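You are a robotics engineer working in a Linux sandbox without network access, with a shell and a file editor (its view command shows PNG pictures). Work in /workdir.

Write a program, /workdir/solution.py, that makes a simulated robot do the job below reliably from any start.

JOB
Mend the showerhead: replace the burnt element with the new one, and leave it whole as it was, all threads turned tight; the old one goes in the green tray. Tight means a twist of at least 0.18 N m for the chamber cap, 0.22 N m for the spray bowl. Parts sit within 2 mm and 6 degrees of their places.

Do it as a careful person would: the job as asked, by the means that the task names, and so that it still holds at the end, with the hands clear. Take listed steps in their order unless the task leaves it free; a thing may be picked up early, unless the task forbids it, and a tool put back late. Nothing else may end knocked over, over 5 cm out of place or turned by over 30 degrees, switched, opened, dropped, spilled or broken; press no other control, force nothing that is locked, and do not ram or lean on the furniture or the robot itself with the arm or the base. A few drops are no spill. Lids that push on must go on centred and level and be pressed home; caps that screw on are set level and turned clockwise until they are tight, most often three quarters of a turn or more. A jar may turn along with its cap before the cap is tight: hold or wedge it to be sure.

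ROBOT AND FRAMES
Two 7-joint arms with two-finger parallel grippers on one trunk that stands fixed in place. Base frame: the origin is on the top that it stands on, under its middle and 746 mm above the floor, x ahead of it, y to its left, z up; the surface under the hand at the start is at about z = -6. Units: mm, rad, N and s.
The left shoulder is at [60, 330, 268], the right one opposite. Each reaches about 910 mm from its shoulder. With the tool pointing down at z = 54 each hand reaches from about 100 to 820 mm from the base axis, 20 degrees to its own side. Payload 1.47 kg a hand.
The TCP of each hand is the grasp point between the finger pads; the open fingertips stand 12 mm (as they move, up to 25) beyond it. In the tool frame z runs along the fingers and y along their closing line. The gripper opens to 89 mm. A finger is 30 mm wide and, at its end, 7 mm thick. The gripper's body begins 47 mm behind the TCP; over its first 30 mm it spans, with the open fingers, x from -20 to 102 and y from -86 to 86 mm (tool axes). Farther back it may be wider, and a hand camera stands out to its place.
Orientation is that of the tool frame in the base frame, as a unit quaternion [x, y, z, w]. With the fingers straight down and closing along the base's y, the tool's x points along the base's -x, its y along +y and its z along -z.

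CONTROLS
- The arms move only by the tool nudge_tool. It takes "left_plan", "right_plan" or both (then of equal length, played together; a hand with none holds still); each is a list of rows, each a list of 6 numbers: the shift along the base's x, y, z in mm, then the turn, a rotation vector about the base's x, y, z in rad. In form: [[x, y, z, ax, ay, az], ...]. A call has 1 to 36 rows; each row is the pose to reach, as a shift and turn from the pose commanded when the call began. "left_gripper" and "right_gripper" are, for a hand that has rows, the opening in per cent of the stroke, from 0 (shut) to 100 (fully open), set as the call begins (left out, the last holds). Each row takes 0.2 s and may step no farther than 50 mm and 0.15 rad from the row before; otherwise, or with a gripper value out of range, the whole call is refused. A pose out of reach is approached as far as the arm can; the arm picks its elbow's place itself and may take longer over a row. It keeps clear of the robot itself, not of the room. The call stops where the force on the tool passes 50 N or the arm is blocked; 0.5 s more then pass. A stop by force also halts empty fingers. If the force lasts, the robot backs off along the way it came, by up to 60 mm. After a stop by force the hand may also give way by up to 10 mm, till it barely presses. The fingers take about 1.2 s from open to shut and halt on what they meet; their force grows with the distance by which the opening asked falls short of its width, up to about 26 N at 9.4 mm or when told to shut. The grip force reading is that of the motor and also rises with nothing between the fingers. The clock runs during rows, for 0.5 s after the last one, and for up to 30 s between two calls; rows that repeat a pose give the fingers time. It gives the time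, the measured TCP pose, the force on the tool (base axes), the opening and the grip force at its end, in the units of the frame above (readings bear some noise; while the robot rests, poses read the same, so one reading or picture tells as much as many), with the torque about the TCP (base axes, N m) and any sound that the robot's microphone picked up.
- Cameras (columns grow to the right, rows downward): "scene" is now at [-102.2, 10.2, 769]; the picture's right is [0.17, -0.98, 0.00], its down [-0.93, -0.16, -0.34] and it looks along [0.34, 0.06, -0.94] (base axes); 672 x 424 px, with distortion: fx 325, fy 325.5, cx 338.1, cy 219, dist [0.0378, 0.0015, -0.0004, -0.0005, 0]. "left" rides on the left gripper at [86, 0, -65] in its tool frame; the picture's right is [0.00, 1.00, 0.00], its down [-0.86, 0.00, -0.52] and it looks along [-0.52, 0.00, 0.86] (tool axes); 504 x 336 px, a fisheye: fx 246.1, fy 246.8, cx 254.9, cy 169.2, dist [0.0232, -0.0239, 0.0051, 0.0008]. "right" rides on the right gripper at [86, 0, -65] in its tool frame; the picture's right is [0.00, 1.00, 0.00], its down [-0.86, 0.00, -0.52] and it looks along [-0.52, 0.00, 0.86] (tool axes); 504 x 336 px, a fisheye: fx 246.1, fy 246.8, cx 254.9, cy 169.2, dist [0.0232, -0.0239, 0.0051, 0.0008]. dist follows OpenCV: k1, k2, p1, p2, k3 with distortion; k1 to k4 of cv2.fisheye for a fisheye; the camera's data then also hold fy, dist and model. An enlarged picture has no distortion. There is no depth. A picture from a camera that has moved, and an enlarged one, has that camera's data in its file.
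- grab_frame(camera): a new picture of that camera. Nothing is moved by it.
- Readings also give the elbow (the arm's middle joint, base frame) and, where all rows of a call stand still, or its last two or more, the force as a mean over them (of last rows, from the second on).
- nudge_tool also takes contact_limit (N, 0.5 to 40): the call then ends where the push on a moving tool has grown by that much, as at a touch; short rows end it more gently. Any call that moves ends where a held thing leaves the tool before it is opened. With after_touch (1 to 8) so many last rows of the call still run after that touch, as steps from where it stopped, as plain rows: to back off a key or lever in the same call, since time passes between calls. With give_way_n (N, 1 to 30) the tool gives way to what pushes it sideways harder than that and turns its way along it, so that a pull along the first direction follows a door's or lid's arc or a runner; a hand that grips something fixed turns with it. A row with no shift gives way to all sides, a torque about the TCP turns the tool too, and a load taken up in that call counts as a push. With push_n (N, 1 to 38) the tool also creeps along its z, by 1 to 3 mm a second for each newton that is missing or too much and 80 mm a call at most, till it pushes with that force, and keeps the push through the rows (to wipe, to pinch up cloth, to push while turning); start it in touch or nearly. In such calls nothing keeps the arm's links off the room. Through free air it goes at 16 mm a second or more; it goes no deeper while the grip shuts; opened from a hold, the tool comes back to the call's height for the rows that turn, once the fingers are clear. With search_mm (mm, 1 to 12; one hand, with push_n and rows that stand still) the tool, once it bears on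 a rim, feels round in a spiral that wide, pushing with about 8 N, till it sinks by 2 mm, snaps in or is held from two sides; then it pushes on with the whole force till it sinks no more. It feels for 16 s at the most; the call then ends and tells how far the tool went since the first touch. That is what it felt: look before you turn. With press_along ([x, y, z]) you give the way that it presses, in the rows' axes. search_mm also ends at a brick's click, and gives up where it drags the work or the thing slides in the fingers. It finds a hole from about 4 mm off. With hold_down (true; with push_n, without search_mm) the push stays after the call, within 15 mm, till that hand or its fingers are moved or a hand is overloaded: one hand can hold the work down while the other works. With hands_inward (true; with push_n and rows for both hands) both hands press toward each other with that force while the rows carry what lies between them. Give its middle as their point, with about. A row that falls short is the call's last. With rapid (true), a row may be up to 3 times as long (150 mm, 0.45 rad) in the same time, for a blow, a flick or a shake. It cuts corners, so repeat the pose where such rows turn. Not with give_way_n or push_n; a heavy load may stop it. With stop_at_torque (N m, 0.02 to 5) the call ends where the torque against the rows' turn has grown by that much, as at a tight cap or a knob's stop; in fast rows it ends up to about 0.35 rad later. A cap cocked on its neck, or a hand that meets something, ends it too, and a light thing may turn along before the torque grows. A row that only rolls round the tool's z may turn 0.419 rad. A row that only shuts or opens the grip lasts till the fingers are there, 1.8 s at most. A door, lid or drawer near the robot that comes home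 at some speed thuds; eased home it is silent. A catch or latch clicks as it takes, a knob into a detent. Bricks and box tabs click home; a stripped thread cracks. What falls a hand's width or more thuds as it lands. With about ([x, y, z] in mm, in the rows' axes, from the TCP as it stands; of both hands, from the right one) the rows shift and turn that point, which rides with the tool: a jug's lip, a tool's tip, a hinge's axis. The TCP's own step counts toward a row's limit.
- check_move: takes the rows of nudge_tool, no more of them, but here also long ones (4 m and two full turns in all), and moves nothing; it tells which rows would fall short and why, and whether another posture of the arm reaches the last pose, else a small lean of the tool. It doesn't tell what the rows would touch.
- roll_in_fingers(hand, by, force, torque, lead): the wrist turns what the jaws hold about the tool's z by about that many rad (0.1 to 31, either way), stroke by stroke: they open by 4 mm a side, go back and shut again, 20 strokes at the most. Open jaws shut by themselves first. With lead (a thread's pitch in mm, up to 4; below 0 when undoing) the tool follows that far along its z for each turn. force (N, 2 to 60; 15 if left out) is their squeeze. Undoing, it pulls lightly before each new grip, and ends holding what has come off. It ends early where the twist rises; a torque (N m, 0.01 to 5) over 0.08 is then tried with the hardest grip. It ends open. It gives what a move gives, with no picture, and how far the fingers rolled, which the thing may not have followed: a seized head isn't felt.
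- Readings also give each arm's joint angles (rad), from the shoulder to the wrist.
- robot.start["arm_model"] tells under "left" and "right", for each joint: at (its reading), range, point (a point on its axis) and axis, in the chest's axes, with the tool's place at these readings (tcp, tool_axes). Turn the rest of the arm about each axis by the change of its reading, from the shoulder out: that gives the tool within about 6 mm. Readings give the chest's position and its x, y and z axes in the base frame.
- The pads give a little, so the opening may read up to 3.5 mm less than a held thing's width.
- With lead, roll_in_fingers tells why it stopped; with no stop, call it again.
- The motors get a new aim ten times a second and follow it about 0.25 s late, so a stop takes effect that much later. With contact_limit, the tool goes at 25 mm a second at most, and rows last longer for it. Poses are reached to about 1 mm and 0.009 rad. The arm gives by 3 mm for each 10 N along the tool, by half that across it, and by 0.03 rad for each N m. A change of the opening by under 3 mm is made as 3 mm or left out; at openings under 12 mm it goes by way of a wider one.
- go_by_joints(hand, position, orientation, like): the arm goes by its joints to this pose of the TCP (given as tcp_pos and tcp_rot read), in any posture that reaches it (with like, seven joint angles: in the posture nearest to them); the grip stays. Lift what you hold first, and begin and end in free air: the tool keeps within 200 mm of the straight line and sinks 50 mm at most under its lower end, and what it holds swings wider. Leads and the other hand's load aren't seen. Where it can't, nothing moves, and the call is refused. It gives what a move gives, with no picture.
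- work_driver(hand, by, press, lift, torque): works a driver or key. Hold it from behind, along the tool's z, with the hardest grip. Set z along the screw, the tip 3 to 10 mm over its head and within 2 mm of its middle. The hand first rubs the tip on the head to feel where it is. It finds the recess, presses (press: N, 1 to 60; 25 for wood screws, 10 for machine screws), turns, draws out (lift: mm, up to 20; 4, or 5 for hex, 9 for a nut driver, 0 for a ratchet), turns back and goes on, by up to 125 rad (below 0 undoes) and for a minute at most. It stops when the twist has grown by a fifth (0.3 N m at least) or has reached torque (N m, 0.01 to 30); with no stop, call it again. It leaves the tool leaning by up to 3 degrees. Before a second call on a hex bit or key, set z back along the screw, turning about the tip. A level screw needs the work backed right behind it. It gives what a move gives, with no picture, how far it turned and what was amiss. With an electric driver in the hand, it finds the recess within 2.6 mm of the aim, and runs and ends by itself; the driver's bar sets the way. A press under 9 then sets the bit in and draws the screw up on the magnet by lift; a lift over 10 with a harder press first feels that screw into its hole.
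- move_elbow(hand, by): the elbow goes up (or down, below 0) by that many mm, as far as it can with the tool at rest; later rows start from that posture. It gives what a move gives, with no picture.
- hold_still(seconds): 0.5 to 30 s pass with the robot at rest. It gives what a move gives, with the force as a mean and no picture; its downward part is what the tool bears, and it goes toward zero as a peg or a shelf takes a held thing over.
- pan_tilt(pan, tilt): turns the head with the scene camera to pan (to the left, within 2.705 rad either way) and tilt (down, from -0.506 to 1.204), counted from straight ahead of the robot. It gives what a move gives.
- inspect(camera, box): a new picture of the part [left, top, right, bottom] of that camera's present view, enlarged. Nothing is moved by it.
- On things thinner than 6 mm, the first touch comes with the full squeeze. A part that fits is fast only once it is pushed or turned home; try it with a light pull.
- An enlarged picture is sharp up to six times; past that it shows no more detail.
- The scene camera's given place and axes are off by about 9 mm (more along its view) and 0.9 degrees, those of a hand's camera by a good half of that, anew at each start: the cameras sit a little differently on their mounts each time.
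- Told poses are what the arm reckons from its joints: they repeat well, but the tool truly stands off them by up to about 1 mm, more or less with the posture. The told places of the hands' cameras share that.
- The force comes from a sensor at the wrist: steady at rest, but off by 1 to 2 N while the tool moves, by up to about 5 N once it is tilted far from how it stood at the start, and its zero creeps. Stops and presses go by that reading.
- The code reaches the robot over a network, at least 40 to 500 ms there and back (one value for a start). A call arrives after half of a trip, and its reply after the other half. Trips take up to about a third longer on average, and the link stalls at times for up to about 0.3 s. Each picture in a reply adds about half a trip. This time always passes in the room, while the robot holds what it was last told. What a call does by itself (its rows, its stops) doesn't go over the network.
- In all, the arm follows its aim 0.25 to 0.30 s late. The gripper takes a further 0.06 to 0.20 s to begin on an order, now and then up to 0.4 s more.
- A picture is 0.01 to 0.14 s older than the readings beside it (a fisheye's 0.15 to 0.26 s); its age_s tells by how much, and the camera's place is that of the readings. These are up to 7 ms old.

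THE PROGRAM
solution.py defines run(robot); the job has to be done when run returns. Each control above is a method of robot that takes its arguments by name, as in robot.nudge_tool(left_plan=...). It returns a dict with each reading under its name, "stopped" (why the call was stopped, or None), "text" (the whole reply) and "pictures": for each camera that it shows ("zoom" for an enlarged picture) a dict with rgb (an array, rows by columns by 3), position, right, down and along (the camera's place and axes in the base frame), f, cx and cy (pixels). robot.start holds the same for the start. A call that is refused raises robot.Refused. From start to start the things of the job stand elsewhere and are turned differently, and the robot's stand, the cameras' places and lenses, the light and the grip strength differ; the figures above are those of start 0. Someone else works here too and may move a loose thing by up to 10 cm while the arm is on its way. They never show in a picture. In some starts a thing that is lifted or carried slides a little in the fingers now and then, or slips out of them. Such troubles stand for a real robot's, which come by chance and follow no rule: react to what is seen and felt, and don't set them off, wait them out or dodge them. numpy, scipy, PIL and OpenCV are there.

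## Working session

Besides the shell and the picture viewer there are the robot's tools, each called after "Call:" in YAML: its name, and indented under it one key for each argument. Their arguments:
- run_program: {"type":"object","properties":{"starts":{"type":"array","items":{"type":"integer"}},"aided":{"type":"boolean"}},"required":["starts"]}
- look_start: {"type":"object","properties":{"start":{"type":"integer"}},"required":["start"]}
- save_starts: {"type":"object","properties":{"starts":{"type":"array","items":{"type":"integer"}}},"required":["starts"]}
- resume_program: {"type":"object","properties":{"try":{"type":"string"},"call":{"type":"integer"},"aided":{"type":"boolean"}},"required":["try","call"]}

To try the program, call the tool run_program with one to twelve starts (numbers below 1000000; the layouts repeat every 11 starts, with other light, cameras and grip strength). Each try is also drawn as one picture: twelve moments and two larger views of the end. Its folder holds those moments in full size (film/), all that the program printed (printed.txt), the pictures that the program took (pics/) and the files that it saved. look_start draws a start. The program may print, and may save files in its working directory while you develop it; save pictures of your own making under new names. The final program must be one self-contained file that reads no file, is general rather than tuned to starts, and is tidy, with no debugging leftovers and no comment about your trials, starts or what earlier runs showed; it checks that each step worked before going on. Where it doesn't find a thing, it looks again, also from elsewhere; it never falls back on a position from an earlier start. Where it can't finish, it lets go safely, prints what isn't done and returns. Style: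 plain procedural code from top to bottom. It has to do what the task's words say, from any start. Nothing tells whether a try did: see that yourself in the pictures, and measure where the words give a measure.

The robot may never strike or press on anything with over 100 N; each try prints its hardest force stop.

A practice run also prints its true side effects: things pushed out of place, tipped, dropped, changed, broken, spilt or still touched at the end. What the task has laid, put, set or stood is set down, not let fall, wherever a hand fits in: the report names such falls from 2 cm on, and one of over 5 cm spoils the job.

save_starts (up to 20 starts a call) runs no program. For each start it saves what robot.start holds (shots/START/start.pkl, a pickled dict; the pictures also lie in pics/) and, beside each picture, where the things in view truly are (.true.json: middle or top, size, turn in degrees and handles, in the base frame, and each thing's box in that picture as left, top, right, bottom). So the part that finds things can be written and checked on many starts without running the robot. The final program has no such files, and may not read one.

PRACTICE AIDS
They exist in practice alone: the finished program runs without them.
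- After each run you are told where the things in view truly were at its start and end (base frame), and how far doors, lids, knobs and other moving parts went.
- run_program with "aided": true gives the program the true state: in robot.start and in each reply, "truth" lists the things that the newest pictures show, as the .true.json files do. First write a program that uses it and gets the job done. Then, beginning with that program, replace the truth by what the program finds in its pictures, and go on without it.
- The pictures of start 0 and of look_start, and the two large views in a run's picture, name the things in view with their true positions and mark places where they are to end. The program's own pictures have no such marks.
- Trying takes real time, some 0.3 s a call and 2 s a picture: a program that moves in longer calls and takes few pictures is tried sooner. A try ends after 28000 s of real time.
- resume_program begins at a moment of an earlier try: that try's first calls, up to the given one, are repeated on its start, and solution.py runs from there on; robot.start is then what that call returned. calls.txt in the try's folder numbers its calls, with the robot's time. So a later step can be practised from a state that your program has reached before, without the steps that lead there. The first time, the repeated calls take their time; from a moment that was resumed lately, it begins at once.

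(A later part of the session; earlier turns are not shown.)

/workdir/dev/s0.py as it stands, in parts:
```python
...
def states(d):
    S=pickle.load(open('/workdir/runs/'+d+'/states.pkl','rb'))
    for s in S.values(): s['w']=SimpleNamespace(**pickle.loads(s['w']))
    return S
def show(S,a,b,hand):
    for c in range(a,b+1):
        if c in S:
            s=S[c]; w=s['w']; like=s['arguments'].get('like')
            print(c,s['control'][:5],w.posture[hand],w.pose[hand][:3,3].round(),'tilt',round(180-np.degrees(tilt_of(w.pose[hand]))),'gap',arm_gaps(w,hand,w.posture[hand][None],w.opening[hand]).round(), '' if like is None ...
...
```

Call:
run_program:
  starts: [109,110,111,112,113,114,115,116,117,118,119]
  aided: true

```text
start 109: the program ran to its end; ended at 6244 s after 2371 calls; force stops 0; side effects: none; picture: runs/043_start109/film.png
truly, at the start (base frame, mm): showerhead body middle [147.0, -132.0, 22.0], turned 90.0 degrees; new element middle [140.0, 18.0, 22.0], turned 32.0 degrees; spray bowl middle [147.0, -93.0, 81.0], turned 90.0 degrees; green tray top [193.0, 136.0, -5.0], turned 55.0 degrees
truly, at the end (base frame, mm): showerhead body middle [190.0, -209.0, 22.0], turned 40.0 degrees; new element middle [100.0, 104.0, 6.0], turned 173.0 degrees; baffle disc middle [43.0, -140.0, 0.0], turned 67.0 degrees; chamber cap middle [211.0, -3.0, 19.0], turned -46.0 degrees; spray bowl middle [-143.0, 165.0, 36.0], turned 30.0 degrees; burnt element middle [202.0, 135.0, 10.0], turned -57.0 degrees; green tray top [196.0, 137.0, -5.0], turned 55.0 degrees
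MOVED new element [-84. -81.] 513.5
The new element slipped out of the right hand.
SLIP at [ 47. 130.  68.] now [100.0, 104.0, 6.0] tilt 95 3764.3
The new element slipped out of the left hand.
SLIP at [-145.  159.   75.] now [100.0, 104.0, 6.0] tilt 95 4478.5
MOVED new element [182. 134.] 6214.2
Stopped: neither hand has room to take the new element.
Not done: plug in the new element, screw the chamber cap tight, put back the baffle disc, screw the spray bowl tight.
END new [-119  288   15]t95 bowl[-362  349   45]t0 old t 95 (10, 7, 1916) (78, 263) cpu 1591

start 110: the program ran to its end; ended at 835 s after 463 calls; force stops 0; side effects: none; picture: runs/043_start110/film.png
truly, at the start (base frame, mm): showerhead body middle [184.0, 90.0, 23.0], turned -102.0 degrees; new element middle [287.0, 79.0, 23.0], turned -155.0 degrees; spray bowl middle [176.0, 53.0, 82.0], turned -102.0 degrees; green tray top [107.0, -146.0, -4.0], turned -124.0 degrees; showerhead leaflet middle [458.0, 41.0, 125.0], turned -102.0 degrees; small wooden block middle [236.0, -103.0, -1.0], turned -97.0 degrees; tray middle [107.0, -146.0, 6.0], turned -124.0 degrees
truly, at the end (base frame, mm): showerhead body middle [182.0, 90.0, 23.0], turned -102.0 degrees; new element middle [173.0, 53.0, 50.0], turned -102.0 degrees; spray bowl middle [174.0, 53.0, 82.0], turned -102.0 degrees; burnt element middle [109.0, -142.0, 11.0], turned -102.0 degrees; green tray top [107.0, -146.0, -4.0], turned -124.0 degrees
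SLID bowl [-0.38 -0.31  3.9 ] 0 239.5
BLOCK [270.0, -48.0, -1.0] -118.0 423
MOVED block [35. 54.] 790.3
BLOCK [237.0, -102.0, -1.0] -97.0 462
The showerhead is mended.
END new [-1  1 58]t0 bowl[ 0  1 90]t0 old t 95 (7, 21, 420) (202, 55) cpu 44

start 111: the program ran to its end; ended at 1117 s after 569 calls; force stops 0; side effects: shower holder was pushed out of place; picture: runs/043_start111/film.png
truly, at the start (base frame, mm): showerhead body middle [159.0, 169.0, 24.0], turned -86.0 degrees; new element middle [149.0, -9.0, 24.0], turned -130.0 degrees; spray bowl middle [162.0, 130.0, 82.0], turned -86.0 degrees; green tray top [42.0, -146.0, -3.0], turned -136.0 degrees; showerhead leaflet middle [465.0, 109.0, 125.0], turned -105.0 degrees; small wooden block middle [224.0, -88.0, 0.0], turned -97.0 degrees
truly, at the end (base frame, mm): showerhead body middle [160.0, 169.0, 24.0], turned -87.0 degrees; spray bowl middle [162.0, 131.0, 82.0], turned -86.0 degrees; burnt element middle [38.0, -146.0, 11.0], turned -68.0 degrees; green tray top [42.0, -146.0, -3.0], turned -136.0 degrees
SLID cap [0.19 0.38 8.41] 1 481.0
SLID bowl [0.15 0.63 4.41] 0 786.9
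The block slipped out of the right hand.
SLIP at [263. -13.  61.] now [263.0, -11.0, 0.0] tilt 0 968.6
BLOCK [264.0, -14.0, 0.0] 166.0 507
MOVED block [40. 74.] 1030.8
The block slipped out of the right hand.
SLIP at [224. -88.  61.] now [223.0, -66.0, 0.0] tilt 0 1057.5
BLOCK [225.0, -88.0, 0.0] 83.0 568
The showerhead is mended.
END new [ 0  0 58]t0 bowl[ 0  0 89]t0 old t 95 (4, 21, 504) (165, 53) cpu 52

start 112: the program ran to its end; ended at 906 s after 573 calls; force stops 0; side effects: none; picture: runs/043_start112/film.png
truly, at the start (base frame, mm): showerhead body middle [137.0, 131.0, 29.0], turned -102.0 degrees; new element middle [341.0, -84.0, 29.0], turned 23.0 degrees; spray bowl middle [129.0, 94.0, 87.0], turned -102.0 degrees; green tray top [60.0, -163.0, 2.0], turned -120.0 degrees; showerhead leaflet middle [439.0, 200.0, 130.0], turned -97.0 degrees; small wooden block middle [233.0, -58.0, 5.0], turned -92.0 degrees
truly, at the end (base frame, mm): showerhead body middle [135.0, 131.0, 29.0], turned -101.0 degrees; new element middle [128.0, 93.0, 56.0], turned 78.0 degrees; spray bowl middle [128.0, 94.0, 88.0], turned -102.0 degrees; burnt element middle [58.0, -158.0, 16.0], turned -53.0 degrees; green tray top [60.0, -163.0, 2.0], turned -120.0 degrees
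MOVED disc [-48.  65.] 642.8
BLOCK [247.0, -117.0, 5.0] -67.0 539
MOVED block [ 14. -59.] 874.0
BLOCK [234.0, -57.0, 5.0] -92.0 572
The showerhead is mended.
END new [ 0  0 58]t0 bowl[ 0  1 90]t0 old t 95 (36, 22, 333) (176, 55) cpu 61

start 113: the program ran to its end; ended at 1028 s after 672 calls; force stops 0; side effects: none; picture: runs/043_start113/film.png
truly, at the start (base frame, mm): showerhead body middle [125.0, 134.0, 26.0], turned -89.0 degrees; new element middle [141.0, -9.0, 26.0], turned -161.0 degrees; spray bowl middle [126.0, 96.0, 85.0], turned -89.0 degrees; green tray top [9.0, -147.0, -1.0], turned -94.0 degrees; showerhead leaflet middle [460.0, 124.0, 128.0], turned -100.0 degrees; small wooden block middle [204.0, -76.0, 2.0], turned -96.0 degrees
truly, at the end (base frame, mm): showerhead body middle [122.0, 135.0, 26.0], turned -89.0 degrees; spray bowl middle [123.0, 97.0, 85.0], turned -88.0 degrees; burnt element middle [2.0, -146.0, 13.0], turned 107.0 degrees; green tray top [6.0, -142.0, -1.0], turned -95.0 degrees
MOVED cap [-66.  22.] 572.9
BLOCK [158.0, -139.0, 2.0] -129.0 632
MOVED block [-46. -63.] 987.8
BLOCK [204.0, -76.0, 2.0] -96.0 671
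The showerhead is mended.
END new [-1 -1 58]t0 bowl[ 0  0 90]t0 old t 95 (25, 21, 165) (104, 249) cpu 90

start 114: the program ran to its end; ended at 988 s after 600 calls; force stops 0; side effects: none; picture: runs/043_start114/film.png
truly, at the start (base frame, mm): showerhead body middle [223.0, 275.0, 31.0], turned -137.0 degrees; new element middle [370.0, -56.0, 31.0], turned -91.0 degrees; spray bowl middle [194.0, 249.0, 89.0], turned -137.0 degrees; green tray top [139.0, -124.0, 4.0], turned -92.0 degrees; showerhead leaflet middle [484.0, 226.0, 132.0], turned -95.0 degrees; small wooden block middle [246.0, 11.0, 7.0], turned -96.0 degrees; tray middle [139.0, -124.0, 14.0], turned -92.0 degrees
truly, at the end (base frame, mm): showerhead body middle [223.0, 275.0, 31.0], turned -139.0 degrees; new element middle [195.0, 250.0, 58.0], turned -140.0 degrees; spray bowl middle [194.0, 249.0, 89.0], turned -140.0 degrees; burnt element middle [144.0, -124.0, 18.0], turned 133.0 degrees; green tray top [141.0, -126.0, 4.0], turned -93.0 degrees
SLID bowl [-0.84 -0.37  3.8 ] 0 387.4
BLOCK [163.0, 1.0, 7.0] -128.0 560
MOVED block [-83. -10.] 948.3
BLOCK [246.0, 12.0, 7.0] -96.0 599
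The showerhead is mended.
END new [ 1  0 58]t0 bowl[ 0 -1 89]t0 old t 95 (24, 21, 189) (174, 74) cpu 73

start 115: the program ran to its end; ended at 887 s after 489 calls; force stops 0; side effects: none; picture: runs/043_start115/film.png
truly, at the start (base frame, mm): showerhead body middle [172.0, 202.0, 23.0], turned -88.0 degrees; new element middle [44.0, 118.0, 23.0], turned -129.0 degrees; spray bowl middle [174.0, 164.0, 82.0], turned -88.0 degrees; green tray top [86.0, -144.0, -4.0], turned -62.0 degrees; showerhead leaflet middle [424.0, 138.0, 125.0], turned -78.0 degrees; small wooden block middle [205.0, -11.0, -1.0], turned -96.0 degrees
truly, at the end (base frame, mm): showerhead body middle [172.0, 202.0, 23.0], turned -88.0 degrees; new element middle [174.0, 164.0, 50.0], turned 91.0 degrees; spray bowl middle [173.0, 164.0, 82.0], turned -91.0 degrees; burnt element middle [93.0, -143.0, 11.0], turned -46.0 degrees; green tray top [91.0, -148.0, -4.0], turned -64.0 degrees
BLOCK [289.0, -30.0, -1.0] -78.0 452
MOVED block [ 85. -19.] 842.0
BLOCK [204.0, -12.0, -1.0] -96.0 488
The showerhead is mended.
END new [ 1  0 58]t0 bowl[ 0  0 90]t0 old t 95 (5, 21, 449) (169, 52) cpu 44

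start 116: the program ran to its end; ended at 698 s after 388 calls; force stops 0; side effects: none; picture: runs/043_start116/film.png
truly, at the start (base frame, mm): showerhead body middle [176.0, 152.0, 22.0], turned -60.0 degrees; new element middle [178.0, 2.0, 22.0], turned 89.0 degrees; spray bowl middle [195.0, 118.0, 80.0], turned -60.0 degrees; green tray top [50.0, -175.0, -5.0], turned -119.0 degrees; showerhead leaflet middle [443.0, -52.0, 123.0], turned -92.0 degrees; small wooden block middle [236.0, -142.0, -2.0], turned -93.0 degrees
truly, at the end (base frame, mm): showerhead body middle [194.0, 157.0, 22.0], turned -90.0 degrees; new element middle [194.0, 119.0, 49.0], turned 90.0 degrees; baffle disc middle [74.0, 135.0, -1.0], turned -44.0 degrees; chamber cap middle [312.0, 81.0, 16.0], turned -167.0 degrees; spray bowl middle [270.0, -30.0, 35.0], turned 158.0 degrees; burnt element middle [48.0, -176.0, 9.0], turned -74.0 degrees; green tray top [49.0, -173.0, -5.0], turned -120.0 degrees
SLID cap [ 0.88 -0.    5.3 ] 1 427.4
Stopped: the cap is no longer between the fingers.
Not done: screw the chamber cap tight, put back the baffle disc, screw the spray bowl tight.
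END new [ 0  0 58]t0 bowl[  76 -148   44]t0 old t 95 (28, 21, 290) (152, 243) cpu 43

start 117: the program ran to its end; ended at 853 s after 506 calls; force stops 0; side effects: shower holder was pushed out of place; picture: runs/043_start117/film.png
truly, at the start (base frame, mm): showerhead body middle [165.0, 142.0, 23.0], turned -52.0 degrees; new element middle [104.0, -15.0, 23.0], turned 155.0 degrees; spray bowl middle [189.0, 111.0, 81.0], turned -52.0 degrees; green tray top [74.0, -152.0, -4.0], turned -104.0 degrees; showerhead leaflet middle [388.0, 128.0, 124.0], turned -88.0 degrees; small wooden block middle [213.0, -25.0, -1.0], turned -88.0 degrees; tray middle [74.0, -152.0, 6.0], turned -104.0 degrees
truly, at the end (base frame, mm): showerhead body middle [165.0, 142.0, 23.0], turned -53.0 degrees; spray bowl middle [189.0, 111.0, 81.0], turned -51.0 degrees; burnt element middle [69.0, -148.0, 10.0], turned 93.0 degrees; green tray top [73.0, -146.0, -4.0], turned -105.0 degrees
BLOCK [251.0, -70.0, -1.0] -58.0 470
MOVED block [ 38. -46.] 816.8
Stopped: there is no place to set down the block.
The showerhead is mended.
END new [ 0  1 58]t0 bowl[ 1  0 89]t0 old t 95 (11, 25, 468) (136, 253) cpu 55

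start 118: the program ran to its end; ended at 941 s after 557 calls; force stops 0; side effects: none; picture: runs/043_start118/film.png
truly, at the start (base frame, mm): showerhead body middle [104.0, 179.0, 28.0], turned -88.0 degrees; new element middle [193.0, 37.0, 28.0], turned 49.0 degrees; spray bowl middle [106.0, 140.0, 86.0], turned -88.0 degrees; green tray top [85.0, -127.0, 1.0], turned -86.0 degrees; showerhead leaflet middle [385.0, 37.0, 129.0], turned -85.0 degrees
truly, at the end (base frame, mm): showerhead body middle [116.0, 175.0, 28.0], turned -98.0 degrees; new element middle [110.0, 138.0, 55.0], turned 82.0 degrees; spray bowl middle [110.0, 137.0, 86.0], turned -106.0 degrees; burnt element middle [80.0, -128.0, 15.0], turned 95.0 degrees; green tray top [85.0, -129.0, 1.0], turned -86.0 degrees
BLOCK [198.0, -21.0, 4.0] -66.0 507
MOVED block [-15.  61.] 888.2
BLOCK [214.0, -82.0, 4.0] -85.0 556
The showerhead is mended.
END new [-1  1 58]t0 bowl[-1  0 89]t0 old t 95 (18, 21, 549) (157, 287) cpu 63

start 119: the program ran to its end; ended at 1261 s after 607 calls; force stops 0; side effects: shower holder was pushed out of place; picture: runs/043_start119/film.png
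truly, at the start (base frame, mm): showerhead body middle [122.0, -173.0, 22.0], turned -91.0 degrees; new element middle [229.0, -469.0, 22.0], turned 48.0 degrees; spray bowl middle [121.0, -211.0, 81.0], turned -91.0 degrees; green tray top [90.0, -531.0, -5.0], turned -89.0 degrees; showerhead leaflet middle [433.0, -107.0, 124.0], turned -78.0 degrees
truly, at the end (base frame, mm): showerhead body middle [132.0, -168.0, 22.0], turned -94.0 degrees; new element middle [129.0, -206.0, 49.0], turned 86.0 degrees; spray bowl middle [129.0, -206.0, 81.0], turned -94.0 degrees; burnt element middle [93.0, -531.0, 10.0], turned 68.0 degrees; green tray top [92.0, -527.0, -5.0], turned -88.0 degrees
SLID cap [2.14 0.81 3.15] 0 814.3
BLOCK [207.0, -420.0, -2.0] -79.0 572
MOVED block [ -2. -56.] 1211.1
Stopped: there is no place to set down the block.
The showerhead is mended.
END new [ 0  0 58]t0 bowl[ 0  0 90]t0 old t 95 (20, 25, 383) (189, 581) cpu 68
```

```bash
cd /workdir; awk '$1>=318' runs/043_start116/log.txt | grep -v "settle" | cut -c1-150 | head -70; grep "SEEN cap\|HELD cap\|set down\|site" runs/043_start116/log.txt | cut -c1-130
```

```text
318  606.7      > nudge_tool right hand out of reach, approached as far as the arm can: row 1 (row 1: joint 1 at its end (1 is at the shoulder); short
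318  606.7 do up 0.53 [-0.2  0.3 -0.5] -0.01 [218.4 118.8 135.1]
319  607.7      > nudge_tool right hand out of reach, approached as far as the arm can: row 1 (row 1: joint 1 at its end (1 is at the shoulder); short
319  607.7 do up 0.57 [-0.1  0.5 -0.4] -0.01 [219.4 118.7 133.9]
320  608.8      > nudge_tool right hand out of reach, approached as far as the arm can: row 1 (row 1: joint 1 at its end (1 is at the shoulder); short
320  608.8 do up 0.62 [-0.1  0.4 -0.3] 0.0 [220.9 118.7 133.3]
321  610.0      > nudge_tool right hand out of reach, approached as far as the arm can: row 1 (row 1: joint 1 at its end (1 is at the shoulder); short
321  610.0 do up 0.65 [-0.1  0.2 -0.4] 0.0 [222.  118.6 133.1]
322  611.1      > nudge_tool right hand out of reach, approached as far as the arm can: row 1 (row 1: joint 1 at its end (1 is at the shoulder); short
322  611.1 do up 0.7 [-0.1  0.5 -0.4] -0.01 [222.9 118.6 131.5]
323  612.1      > nudge_tool right hand out of reach, approached as far as the arm can: row 1 (row 1: joint 1 at its end (1 is at the shoulder); short
323  612.1 do up 0.74 [-0.2  0.4 -0.3] 0.0 [225.2 118.4 130.5]
324  613.2      > nudge_tool right hand out of reach, approached as far as the arm can: row 1 (row 1: joint 1 at its end (1 is at the shoulder); short
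324  613.2 do up 0.78 [-0.1  0.4 -0.2] 0.0 [226.2 118.5 129.3]
325  614.3      > nudge_tool right hand out of reach, approached as far as the arm can: row 1 (row 1: joint 1 at its end (1 is at the shoulder); short
325  614.3 do up 0.82 [-0.1  0.2 -0.6] 0.0 [227.8 118.4 128.3]
326  615.5      > nudge_tool right hand out of reach, approached as far as the arm can: row 2 (row 2: joint 1 at its end (1 is at the shoulder); short
326  615.5 do up 0.87 [-0.3  0.5 -0.2] 0.0 [228.8 118.3 127.1]
327  616.7      > nudge_tool right hand out of reach, approached as far as the arm can: row 2 (row 2: joint 1 at its end (1 is at the shoulder); short
327  616.7 do up 0.92 [ 0.   0.4 -0.2] 0.0 [230.1 118.6 125.7]
328  618.1      > nudge_tool right hand out of reach, approached as far as the arm can: row 2 (row 2: joint 1 at its end (1 is at the shoulder); short
328  618.1 do up 0.98 [-0.3  0.3 -0.2] -0.01 [231.5 118.5 124.4]
329  619.4      > nudge_tool right hand out of reach, approached as far as the arm can: row 2 (row 2: joint 1 at its end (1 is at the shoulder); short
329  619.4 do up 1.03 [-0.2  0.3 -0.2] 0.0 [233.5 118.5 123.2]
330  620.6      > nudge_tool right hand out of reach, approached as far as the arm can: row 2 (row 2: joint 1 at its end (1 is at the shoulder); short
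330  620.6 do up 1.1 [-0.2  0.2  0. ] 0.0 [234.4 117.9 122. ]
331  621.9      > nudge_tool right hand out of reach, approached as far as the arm can: row 2 (row 2: joint 1 at its end (1 is at the shoulder); short
331  621.9 do up 1.14 [-0.2  0.3 -0.5] 0.0 [236.2 117.8 120.6]
332  623.1      > nudge_tool right hand out of reach, approached as far as the arm can: row 2 (row 2: joint 1 at its end (1 is at the shoulder); short
332  623.1 do up 1.2 [-0.1  0.3 -0.2] -0.01 [237.5 117.8 118.9]
333  624.3      > nudge_tool right hand out of reach, approached as far as the arm can: row 2 (row 2: joint 1 at its end (1 is at the shoulder); short
333  624.3 do up 1.26 [-0.1  0.3 -0.5] -0.01 [238.6 118.  117.7]
334  625.6      > nudge_tool right hand out of reach, approached as far as the arm can: row 2 (row 2: joint 1 at its end (1 is at the shoulder); short
334  625.6 do up 1.33 [-0.1  0.4 -0.3] 0.01 [240.3 117.7 115.8]
335  626.8      > nudge_tool right hand out of reach, approached as far as the arm can: row 2 (row 2: joint 1 at its end (1 is at the shoulder); short
335  626.8 do up 1.4 [-0.1  0.3 -0.3] 0.0 [241.4 117.5 113.8]
336  628.2      > nudge_tool right hand out of reach, approached as far as the arm can: row 2 (row 2: joint 1 at its end (1 is at the shoulder); short
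336  628.2 do up 1.47 [-0.3  0.3 -0.3] 0.0 [243.3 117.1 112.8]
337  629.5      > nudge_tool right hand out of reach, approached as far as the arm can: row 2 (row 2: joint 1 at its end (1 is at the shoulder); short
337  629.5 do up 1.55 [-0.3  0.3 -0.3] -0.01 [244.9 116.8 110.6]
338  630.7      > nudge_tool right hand out of reach, approached as far as the arm can: row 2 (row 2: joint 1 at its end (1 is at the shoulder); short
338  630.7 do up 1.62 [-0.2  0.1 -0.2] 0.0 [246.1 116.6 108.4]
339  632.0      > nudge_tool right hand out of reach, approached as far as the arm can: row 2 (row 2: joint 1 at its end (1 is at the shoulder); short
339  632.0 do up 1.72 [-0.4  0.3 -0.3] 0.01 [247.8 116.7 106.6]
340  633.3      > nudge_tool right hand out of reach, approached as far as the arm can: row 2 (row 2: joint 1 at its end (1 is at the shoulder); short
340  633.3 do up 1.81 [-0.2  0.3 -0.1] 0.0 [249.2 116.5 104.5]
341  634.5      > nudge_tool right hand out of reach, approached as far as the arm can: row 2 (row 2: joint 1 at its end (1 is at the shoulder); short
341  634.5 do up 1.91 [-0.1  0.2 -0.4] 0.0 [250.3 116.5 103.3]
342  635.8      > nudge_tool right hand out of reach, approached as far as the arm can: row 2 (row 2: joint 1, 7 at its end (1 is at the shoulder); sh
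342  635.8 do up 2.02 [-0.4  0.2 -0.2] -0.01 [250.4 115.1 100.4]
343  636.8      > nudge_tool right hand out of reach, approached as far as the arm can: row 1 (row 1: joint 1, 7 at its end (1 is at the shoulder); sh
343  636.8 do up 2.05 [-0.3  0.4 -0.2] 0.0 [250.7 113.7  99.6]
344  637.8      > nudge_tool right hand out of reach, approached as far as the arm can: row 1 (row 1: joint 1, 7 at its end (1 is at the shoulder); sh
344  637.8 do up 2.07 [ 0.   0.1 -0.3] 0.0 [251.3 112.1  99.5]
345  638.9      > nudge_tool right hand out of reach, approached as far as the arm can: row 1 (row 1: joint 1, 7 at its end (1 is at the shoulder); sh
345  638.9 do up 2.09 [-0.1  0.1 -0.3] 0.0 [251.3 110.8  98.6]
346  640.0      > nudge_tool right hand out of reach, approached as far as the arm can: row 1 (row 1: joint 1, 7 at its end (1 is at the shoulder); sh
346  640.0 do up 2.11 [-0.2  0.4 -0.2] 0.0 [251.8 109.4  99.1]
347  641.0      > nudge_tool right hand out of reach, approached as far as the arm can: row 1 (row 1: joint 1, 7 at its end (1 is at the shoulder); sh
347  641.0 do up 2.13 [ 0.   0.3 -0.2] 0.0 [252.8 108.2  98.8]
348  642.1      > nudge_tool right hand out of reach, approached as far as the arm can: row 1 (row 1: joint 1, 7 at its end (1 is at the shoulder); sh
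348  642.1 do up 2.15 [ 0.   0.1 -0.2] 0.0 [252.6 107.   99. ]
349  643.2      > nudge_tool right hand out of reach, approached as far as the arm can: row 1 (row 1: joint 1, 7 at its end (1 is at the shoulder); sh
349  643.2 do up 2.17 [ 0.   0.3 -0.2] 0.0 [253.4 105.4  98.7]
350  644.2      > nudge_tool right hand out of reach, approached as far as the arm can: row 1 (row 1: joint 1, 7 at its end (1 is at the shoulder); sh
350  644.2 do up 2.19 [0.5 0.1 0. ] 0.0 [253.9 104.8  99.2]
351  645.2      > nudge_tool right hand out of reach, approached as far as the arm can: row 1 (row 1: joint 1, 7 at its end (1 is at the shoulder); sh
351  645.2 do up 2.21 [-0.1  0.3 -0.3] 0.01 [254.  103.2  99.1]
352  646.3      > nudge_tool right hand out of reach, approached as far as the arm can: row 1 (row 1: joint 1, 7 at its end (1 is at the shoulder); sh
352  646.3 do up 2.23 [-0.1  0.3 -0.4] 0.0 [254.8 102.1  98.9]
 82  151.3 site right [ 0.    0.    0.    0.    0.   -0.52] 30.15
101  187.4 site right [0. 0. 0. 0. 0. 0.] 30.28
156  307.3 set down True -0.4 [-0.1  0.5 -0.2]
179  346.4 set down True 0.93 [0.  0.3 0.3]
189  360.3 SEEN cap [-0.05  0.72  0.15] err [-0.4   1.27 -1.83] 89.6 tilt 0
217  427.4 HELD cap [-1.09  0.44  6.08] 1.03 true [ 0.88 -0.    5.3 ] 1
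223  439.4 set down True 0.52 [0.2 0.3 0.3]
226  442.9 SEEN cap [ 0.11  0.97 -0.06] err [ 0.07 -0.78 -1.52] 88.1 tilt 0
285  550.0 SEEN cap [-0.69  0.86  0.38] err [-0.62  0.08 -1.6 ] 88.1 tilt 0
297  571.9 HELD cap [-0.55  0.22 -0.71] 0.3 true [ 0.67 -0.09 -1.78] 0
```

View /workdir/runs/043_start116/film.png

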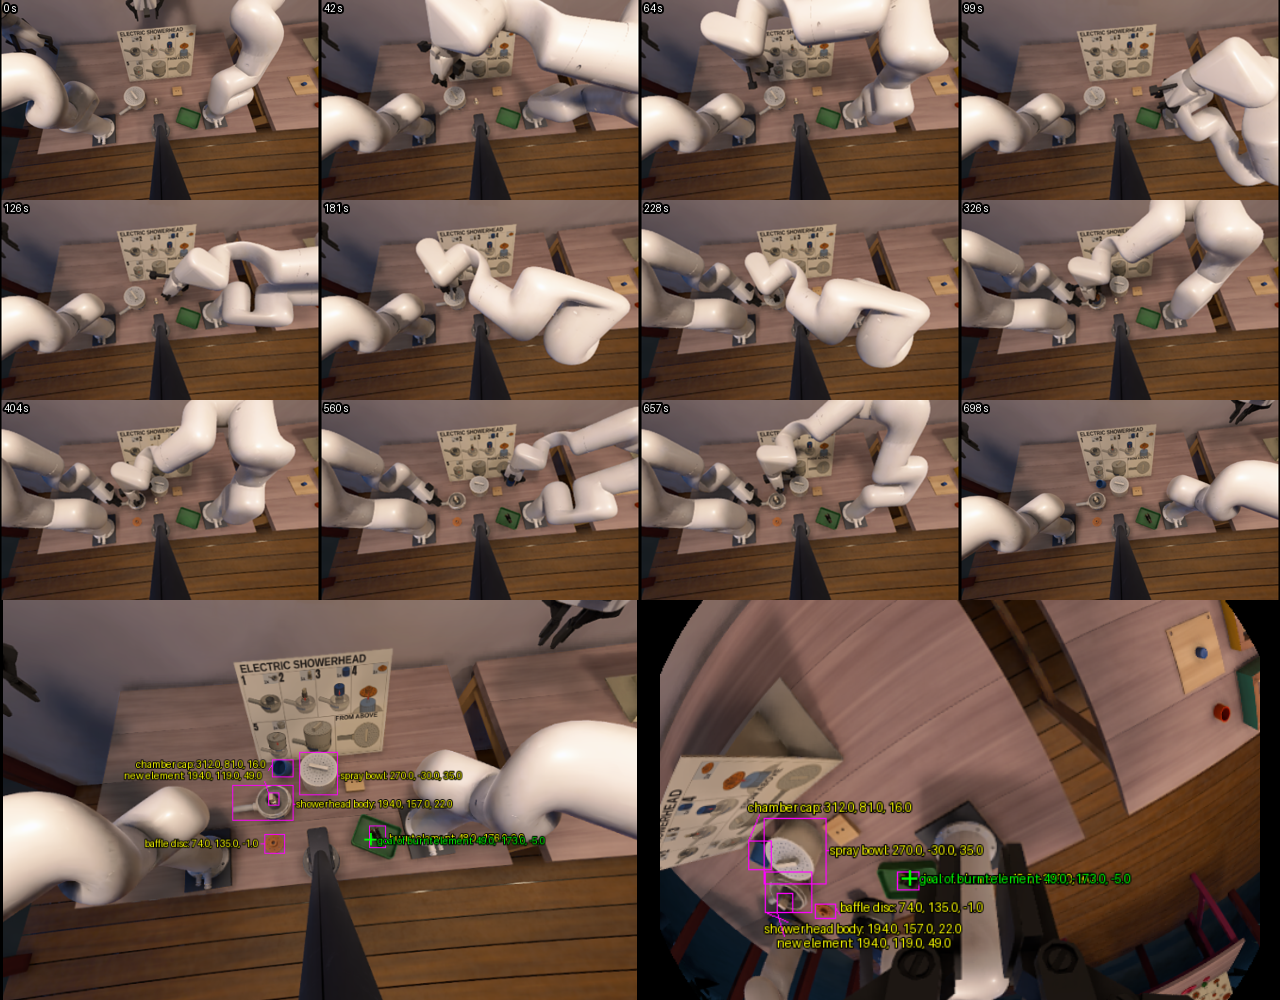

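```bash
cd /workdir && awk '$1>=268 && $1<=306' runs/043_start116/log.txt | grep -v "settle" | cut -c1-190; cat > /tmp/q.py <<'E'
exec(open('/workdir/dev/s0.py').read())
S=states('043_start116'); show(S,236,304,'right')
w=S[300]['w']; print(w.site.hold.rolls)
E
python3 /tmp/q.py
```

```text
268  518.6 best fit body True 1.88
268  518.6 SEEN body [-0.2  -0.23  0.74] err [-0.07 -0.31 -1.24] -0.5 tilt 0
271  527.0      > nudge_tool stopped in row 11 (right hand): touch
271  527.0 touch new element 9.58 [-0.4  0.2  0.4]
272  531.3      > nudge_tool the right tool went since the first touch: [2.1, -0.8, -9.1] | stopped in row 5 (right hand): it sank and bears again, or is held from two sides; the commanded p
272  531.3 searched new element 0.28 [-0.3  0.   0.7]
273  533.2 seated new element 0.28 [-1.2 -2.8  7.1]
276  537.1 best fit body True 1.98
276  537.1 SEEN body [0.49 0.58 0.93] err [-0.58  0.27 -1.05] -0.6 tilt 0
277  537.1 best fit new element True 1.3
277  537.1 SEAT new element [ 3.28 -0.84  0.75] 1.83
279  541.6 travel right 10 [138.84  95.33 202.76  -1.     0.35] True
280  541.6 best fit body True 2.04
280  541.6 SEEN body [ 0.78 -0.39  0.89] err [ 0.19 -0.12 -1.09] -0.6 tilt 0
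281  541.6 best fit new element True 1.44
281  541.6 SEAT new element [ 0.79  0.7  -0.36] 0.91
284  550.0 travel right 20 [ 285.07 -239.78   89.02   -0.97    0.  ] True
285  550.0 best fit cap True 2.31
285  550.0 SEEN cap [-0.69  0.86  0.38] err [-0.62  0.08 -1.6 ] 88.1 tilt 0
296  571.9 travel right 26 [195.08 118.7  152.7   -0.3    0.  ] True
297  571.9 best fit cap True 2.1
297  571.9 HELD cap [-0.55  0.22 -0.71] 0.3 true [ 0.67 -0.09 -1.78] 0
298  571.9 best fit body True 2.03
298  571.9 SEEN body [-1.02 -0.63  1.  ] err [ 0.18 -0.76 -0.98] -0.6 tilt 0
302  578.0      > nudge_tool right hand out of reach, approached as far as the arm can: row 2 (row 2: joint 1 at its end (1 is at the shoulder); short by 4.0 mm and 0.0 rad)
302  578.0 touch cap 71.01 [ 0.   0.3 -0.3]
303  590.8      > nudge_tool right hand out of reach, approached as far as the arm can: row 2, 3, 4, 5 (row 2: joint 1 at its end (1 is at the shoulder); short by 0.0 mm and 0.0 rad)
303  590.8 searched cap 67.0 [-0.1  0.5 -0.1]
304  591.9      > nudge_tool right hand out of reach, approached as far as the arm can: row 1 (row 1: joint 1 at its end (1 is at the shoulder); short by 0.0 mm and 0.0 rad)
304  591.9 do up 0.05 [-0.1  0.5 -0.7] -0.01 [198.4 118.8 146.5]
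305  592.9      > nudge_tool right hand out of reach, approached as far as the arm can: row 1 (row 1: joint 1 at its end (1 is at the shoulder); short by 0.0 mm and 0.017 rad)
305  592.9 do up 0.07 [ 0.   0.3 -0.4] -0.01 [199.6 118.7 145.1]
306  594.0      > nudge_tool right hand out of reach, approached as far as the arm can: row 1 (row 1: joint 1 at its end (1 is at the shoulder); short by 0.0 mm and 0.017 rad)
306  594.0 do up 0.1 [-0.3  0.2 -0.5] -0.01 [201.8 118.4 145. ]
236 nudge [ 0.57  0.27  0.72  2.22 -0.26  0.74  1.48] [194. 119.  89.] tilt 0 gap [-11.] 
237 nudge [ 0.53  0.14  0.77  2.17 -0.13  0.87  1.38] [194. 120. 145.] tilt 0 gap [72.] 
239 nudge [ 1.5  -1.38  1.53  2.81  0.31  1.51  1.74] [  15. -178.  164.] tilt 66 gap [39.] 
240 nudge [ 1.44 -1.33  1.85  2.77  0.52  1.42  1.87] [  11. -186.   91.] tilt 69 gap [57.] 
242 nudge [ 1.33 -1.34  2.05  2.71  0.66  1.33  1.93] [  11. -186.   36.] tilt 69 gap [2.] 
243 nudge [ 1.32 -1.34  2.07  2.7   0.67  1.32  1.94] [  11. -186.   31.] tilt 69 gap [-3.] 
244 nudge [ 1.32 -1.34  2.07  2.7   0.67  1.32  1.94] [  11. -186.   31.] tilt 69 gap [-9.] 
245 nudge [ 1.44 -1.31  1.85  2.77  0.5   1.41  1.89] [  11. -185.   91.] tilt 69 gap [37.] 
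247 nudge [ 2.24 -1.68 -0.11  2.84 -0.33  1.69  0.58] [  49. -180.  286.] tilt 20 gap [53.] 
248 nudge [ 2.23 -1.79 -0.13  2.95 -0.35  1.69  0.58] [  49. -180.  251.] tilt 20 gap [32.] 
251 nudge [ 2.23 -1.79 -0.13  2.95 -0.35  1.69  0.58] [  49. -180.  252.] tilt 20 gap [32.] 
253 nudge [ 1.83 -0.44 -0.56  2.48 -0.27  1.06  1.48] [178.   2. 203.] tilt 0 gap [115.] 
254 nudge [ 1.86 -0.27 -0.64  2.61 -0.24  0.77  1.44] [178.   3. 122.] tilt 0 gap [47.] 
256 nudge [ 1.86 -0.24 -0.65  2.63 -0.23  0.72  1.42] [179.   1. 106.] tilt 0 gap [34.] 
257 nudge [ 1.88 -0.11 -0.67  2.66 -0.14  0.56  1.35] [178.   1.  69.] tilt 0 gap [-3.] 
258 nudge [ 1.88 -0.11 -0.67  2.66 -0.12  0.57  1.33] [179.   1.  70.] tilt 0 gap [-2.] 
259 nudge [ 1.88 -0.1  -0.67  2.66 -0.12  0.57  1.33] [179.   2.  69.] tilt 0 gap [-3.] 
260 nudge [ 1.88 -0.11 -0.67  2.66 -0.12  0.57  1.33] [179.   1.  70.] tilt 0 gap [-2.] 
261 nudge [ 1.89 -0.08 -0.68  2.67 -0.09  0.54  1.3 ] [179.   1.  62.] tilt 0 gap [-9.] 
262 nudge [ 1.89 -0.08 -0.67  2.67 -0.09  0.54  1.3 ] [179.   1.  62.] tilt 0 gap [-8.] 
263 nudge [ 1.89 -0.08 -0.67  2.67 -0.09  0.54  1.3 ] [179.   1.  62.] tilt 0 gap [-11.] 
264 nudge [ 1.85 -0.17 -0.64  2.65 -0.17  0.64  1.36] [179.   1.  88.] tilt 0 gap [26.] 
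266 nudge [ 1.86  0.12 -0.59  2.18  0.09  0.87  1.22] [194. 118. 144.] tilt 0 gap [72.] 
269 nudge [ 1.86  0.12 -0.59  2.18  0.09  0.86  1.22] [194. 118. 143.] tilt 0 gap [70.] 
270 nudge [ 1.91  0.21 -0.64  2.22  0.19  0.76  1.15] [194. 118. 102.] tilt 0 gap [30.] 
271 nudge [ 1.91  0.22 -0.64  2.22  0.2   0.75  1.14] [194. 118.  98.] tilt 0 gap [25.] 
272 nudge [ 1.89  0.24 -0.62  2.23  0.22  0.72  1.12] [196. 118.  89.] tilt 0 gap [16.] 
273 nudge [ 1.88  0.25 -0.62  2.23  0.22  0.72  1.12] [196. 118.  89.] tilt 0 gap [15.] 
274 nudge [ 1.88  0.24 -0.62  2.23  0.22  0.72  1.12] [196. 118.  89.] tilt 0 gap [-9.] 
275 nudge [ 1.9   0.12 -0.64  2.18  0.09  0.86  1.21] [196. 118. 145.] tilt 0 gap [45.] 
279 nudge [ 2.02 -0.21 -0.48  2.38 -0.55  0.88  1.49] [138.  95. 199.] tilt 20 gap [71.] 
282 nudge [ 2.01 -0.21 -0.48  2.38 -0.55  0.88  1.48] [139.  95. 200.] tilt 20 gap [53.] 
284 nudge [ 1.24 -0.92 -1.02  2.94 -0.92  1.03  1.63] [ 284. -240.   86.] tilt 0 gap [28.] 
286 nudge [ 1.25 -0.85 -1.07  2.96 -0.95  0.96  1.64] [ 284. -239.   71.] tilt 0 gap [17.] 
287 nudge [ 1.25 -0.87 -1.07  2.95 -0.95  0.96  1.63] [ 284. -239.   73.] tilt 0 gap [19.] 
288 nudge [ 1.25 -0.87 -1.06  2.96 -0.95  0.97  1.64] [ 284. -239.   74.] tilt 0 gap [19.] 
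289 nudge [ 1.34 -0.69 -1.24  2.96 -1.07  0.77  1.69] [ 285. -239.   37.] tilt 0 gap [-9.] 
290 nudge [ 1.38 -0.66 -1.3   2.96 -1.1   0.73  1.71] [ 285. -239.   28.] tilt 0 gap [-9.] 
291 nudge [ 1.38 -0.66 -1.3   2.96 -1.1   0.73  1.71] [ 285. -239.   29.] tilt 0 gap [-9.] 
292 nudge [ 1.38 -0.66 -1.3   2.96 -1.1   0.73  1.71] [ 285. -239.   29.] tilt 0 gap [-17.] 
293 nudge [ 1.27 -0.85 -1.09  2.96 -0.97  0.95  1.65] [ 285. -239.   68.] tilt 0 gap [46.] 
295 nudge [ 2.56 -0.32 -1.29  2.29 -0.38  0.96  0.69] [208.  69. 172.] tilt 1 gap [77.] 
296 nudge [ 3.06 -0.71 -1.6   2.12 -0.8   1.15  0.87] [196. 119. 152.] tilt 0 gap [53.] 
299 nudge [ 3.05 -0.66 -1.61  2.13 -0.76  1.11  0.86] [195. 118. 153.] tilt 1 gap [54.] 
300 nudge [ 3.06 -0.67 -1.61  2.13 -0.76  1.11  0.86] [196. 119. 152.] tilt 1 gap [53.] 
301 nudge [ 3.06 -0.67 -1.62  2.12 -0.75  1.12  0.85] [196. 118. 152.] tilt 1 gap [53.] 
302 nudge [ 3.06 -0.7  -1.61  2.12 -0.79  1.14  0.87] [196. 118. 151.] tilt 0 gap [52.] 
303 nudge [ 3.06 -0.71 -1.61  2.13 -0.8   1.11  0.87] [197. 118. 147.] tilt 1 gap [48.] 
304 nudge [ 3.06 -0.69 -1.62  2.13 -0.79  1.11  0.92] [198. 119. 146.] tilt 1 gap [48.] 
[-2.7   0.77]
```

```bash
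cd /workdir && wc -l src/*.py && cat src/50_motion.py
```

```text
    22 src/00_head.py
    74 src/10_geometry.py
   105 src/20_shapes.py
   132 src/30_arm.py
   450 src/40_plan.py
   182 src/50_motion.py
   226 src/60_edges.py
   448 src/70_looking.py
   210 src/80_handling.py
   138 src/83_threads.py
    74 src/86_holding.py
   100 src/90_job.py
  2161 total
# ---------------------------------------------------------------- moving

def require(condition, trouble):
    if not condition:
        raise RuntimeError(trouble)


def take_readings(w, reply):
    for hand in HANDS:
        if f'{hand}_tcp_pos' in reply:
            axes = Rotation.from_quat(reply[f'{hand}_tcp_rot']).as_matrix()
            w.pose[hand] = frame(reply[f'{hand}_tcp_pos'], axes)
            w.posture[hand] = JOINT_SENSE[hand] * reply[f'{hand}_joint angles']
            w.opening[hand] = reply[f'{hand}_gripper_width']
            w.force[hand] = np.array(reply[f'{hand}_force'])
            w.twist[hand] = reply[f'{hand}_wrist_torque'][2]


def command(w, control, **arguments):
    reply = getattr(w.robot, control)(**arguments)
    take_readings(w, reply)
    if 'passed its limit' in str(reply.get('stopped')):
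        w.aim = dict(w.pose)
        raise RuntimeError('an arm ran into something unseen')
    return reply


def nudge(w, hand, rows, opening=None, **options):
    """One call of nudge_tool. Keeps track of the pose commanded; tells why the call was stopped, or None."""
    rows = np.asarray(rows, float)
    options[f'{hand}_plan'] = rows.tolist()
    if opening is not None:
        options[f'{hand}_gripper'] = min(100.0, opening / 0.89)
    stopped = command(w, 'nudge_tool', **options)['stopped']
    w.aim[hand] = stepped(w.aim[hand], rows[-1])
    if stopped or 'push_n' in options or not is_at(w, hand, w.aim[hand]):
        w.aim[hand] = w.pose[hand]
    return stopped


def is_at(w, hand, T, shift=4.0, turn=0.04):
    step = step_between(w.pose[hand], T)
    return np.linalg.norm(step[:3]) < shift and np.linalg.norm(step[3:]) < turn


def glide(w, hand, corners, **options):
    """Lead the tool through these poses. True if it got to the last one."""
    poses = []
    for A, B in zip([w.aim[hand]] + corners, corners):
        step = step_between(A, B)
        count = 1 + int(max(np.linalg.norm(step[:3]) / 41, np.linalg.norm(step[3:]) / 0.124))
        poses += [stepped(A, step * (i + 1) / count) for i in range(count)]
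    for first in range(0, len(poses), 22):
        batch = poses[first:first + 22]
        stopped = nudge(w, hand, [step_between(w.aim[hand], T) for T in batch], **options)
        if stopped or not is_at(w, hand, batch[-1], 8, 0.025):
            return False
    return True


def within_reach(w, hand, poses):
    """Whether the robot itself finds that the tool can go through these poses."""
    some = [poses[i] for i in np.linspace(0, len(poses) - 2, min(len(poses) - 1, 35)).round().astype(int)]
    rows = [step_between(w.aim[hand], T).tolist() for T in some + poses[-1:]]
    return 'every row is in reach' in command(w, 'check_move', **{f'{hand}_plan': rows})['text']


def eased(count):
    """Shares of a way, with a gentle start and end, in steps of at most one in so many."""
    count = int(np.ceil(count))
    steps = np.r_[0.5, np.ones(count - 1), 0.5] if count > 1 else np.ones(1)
    return np.cumsum(steps) / steps.sum()


def move_straight(w, hand, T, stride=20.0, **options):
    step = step_between(w.aim[hand], T)
    shares = eased(max(np.linalg.norm(step[:3]) / stride, np.linalg.norm(step[3:]) / 0.11))
    return glide(w, hand, [stepped(w.aim[hand], share * step) for share in shares], **options)


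def settle(w, hand, T):
    """Go to a pose nearby as exactly as the arm can."""
    for _ in range(3):
        log(w, '   settle', _, step_between(w.pose[hand], T) * [1, 1, 1, 100, 100, 100])  # dbg
        if (np.abs(step_between(w.pose[hand], T)) < np.repeat([0.65, 0.0075], 3)).all():
            break
        if np.allclose(w.aim[hand], T):
            w.aim[hand] = stepped(T, 0.7 * step_between(T, w.pose[hand]))
        move_straight(w, hand, T)


def set_fingers(w, hand, opening):
    nudge(w, hand, np.zeros((1, 6)), opening)


def weigh(w, hand):
    """The upward force on the tool at rest."""
    nudge(w, hand, np.zeros((3, 6)))
    return w.force[hand][2]


def still_holds(w, hand):
    """Whether the load is yet between the fingers. One that isn't is given up as lost."""
    if hand in w.load and w.opening[hand] < w.load[hand].width - 4:
        print(f'The {w.load[hand].name} slipped out of the {hand} hand.')
        log_slip(w, hand)  # dbg
        w.lost[w.load[hand].name], w.dropped = load_pose(w, hand)[:2, 3], True
        del w.load[hand]
    return hand in w.load


def take_posture(w, hand, posture):
    """Go to a posture by the joints, in hops short enough to keep to the planned way. True if the arm got there."""
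    hops, loaded = plan_swing(w, hand, posture), hand in w.load
    if hops is None:
        return False
    for hop, T in zip(hops, tool_poses(hand, hops)):
        try:
            command(w, 'go_by_joints', hand=hand, position=T[:3, 3].tolist(),
                    orientation=Rotation.from_matrix(T[:3, :3]).as_quat().tolist(),
                    like=(JOINT_SENSE[hand] * hop).tolist())
        except w.robot.Refused:
            return False
        w.aim[hand] = w.pose[hand]
        if still_holds(w, hand) != loaded or not is_at(w, hand, T):
            return False
    return True


def poses_along(hand, corners, stride):
    poses = []
    for a, b in zip(corners, corners[1:]):
        fine = np.linspace(a, b, 21)
        turning = np.hypot(20 * np.abs(wrap(np.diff(bearing_of(hand, fine) + fine[:, 3]))).max(), b[4] - a[4])
        count = max(np.linalg.norm(b[:3] - a[:3]) / stride, turning / 0.12)
        poses += [pose_at(hand, a + share * (b - a)) for share in eased(count)]
    return poses


def follow_route(w, hand, goal, then):
    """Take the hand over and round everything to a station, if it can go on from there to the pose given.
    True if it got there; if it is stopped, it goes back the way it came."""
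    loaded = hand in w.load
    for route in islice(plan_routes(w, hand, station_of(hand, w.pose[hand]), goal), 0, 5, 2):
        poses = poses_along(hand, route, 22 if loaded else 35)
        if within_reach(w, hand, poses + [then]):
            arrived = glide(w, hand, poses)
            log(w, 'travel', hand, len(poses), goal, arrived)  # dbg
            if still_holds(w, hand) == loaded and not arrived:
                steps = np.array([step_between(w.pose[hand], T) for T in poses]) * np.repeat([1, 100], 3)
                glide(w, hand, poses[np.linalg.norm(steps, axis=1).argmin()::-1])
            return arrived
    log(w, 'NO ROUTE', hand, goal)  # dbg
    return False


def travel(w, hand, station, height=0.0):
    """Take the hand, elbow on top, to some height above a station to which it can go down. True if it got there."""
    goal, below, loaded = above(station, height), pose_at(hand, station), hand in w.load
    here, there = usual_postures(hand, [above(station_of(hand, w.pose[hand]), 15), goal])
    # With the upper arm twisted, or over a long roll, rows would swing the elbow far aside: then go by the joints.
    if abs(w.posture[hand][2]) > 1.5 and joint_room(here) > 0.2:
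        take_posture(w, hand, here)
    arrived = abs(there[6] - w.posture[hand][6]) < 2 and follow_route(w, hand, goal, below)
    if arrived and abs(there[6] - w.posture[hand][6]) < 0.7 and abs(w.posture[hand][2]) < 1.9:
        return True
    if still_holds(w, hand) == loaded and take_posture(w, hand, there):
        log(w, 'swing', hand, loaded, goal)  # dbg
        return not height or within_reach(w, hand, [below])
    return still_holds(w, hand) == loaded and follow_route(w, hand, goal, below)


def rest(w, hand):
    """Take a hand up and out of the way. True if it got there."""
    return (is_at(w, hand, pose_at(hand, REST[hand])) or take_posture(w, hand, usual_postures(hand, REST[hand])[0])
            or travel(w, hand, REST[hand]))


def make_way(w, hands):
    for hand in hands:
        if hand != w.holder and hand not in w.load:
            rest(w, hand)
```

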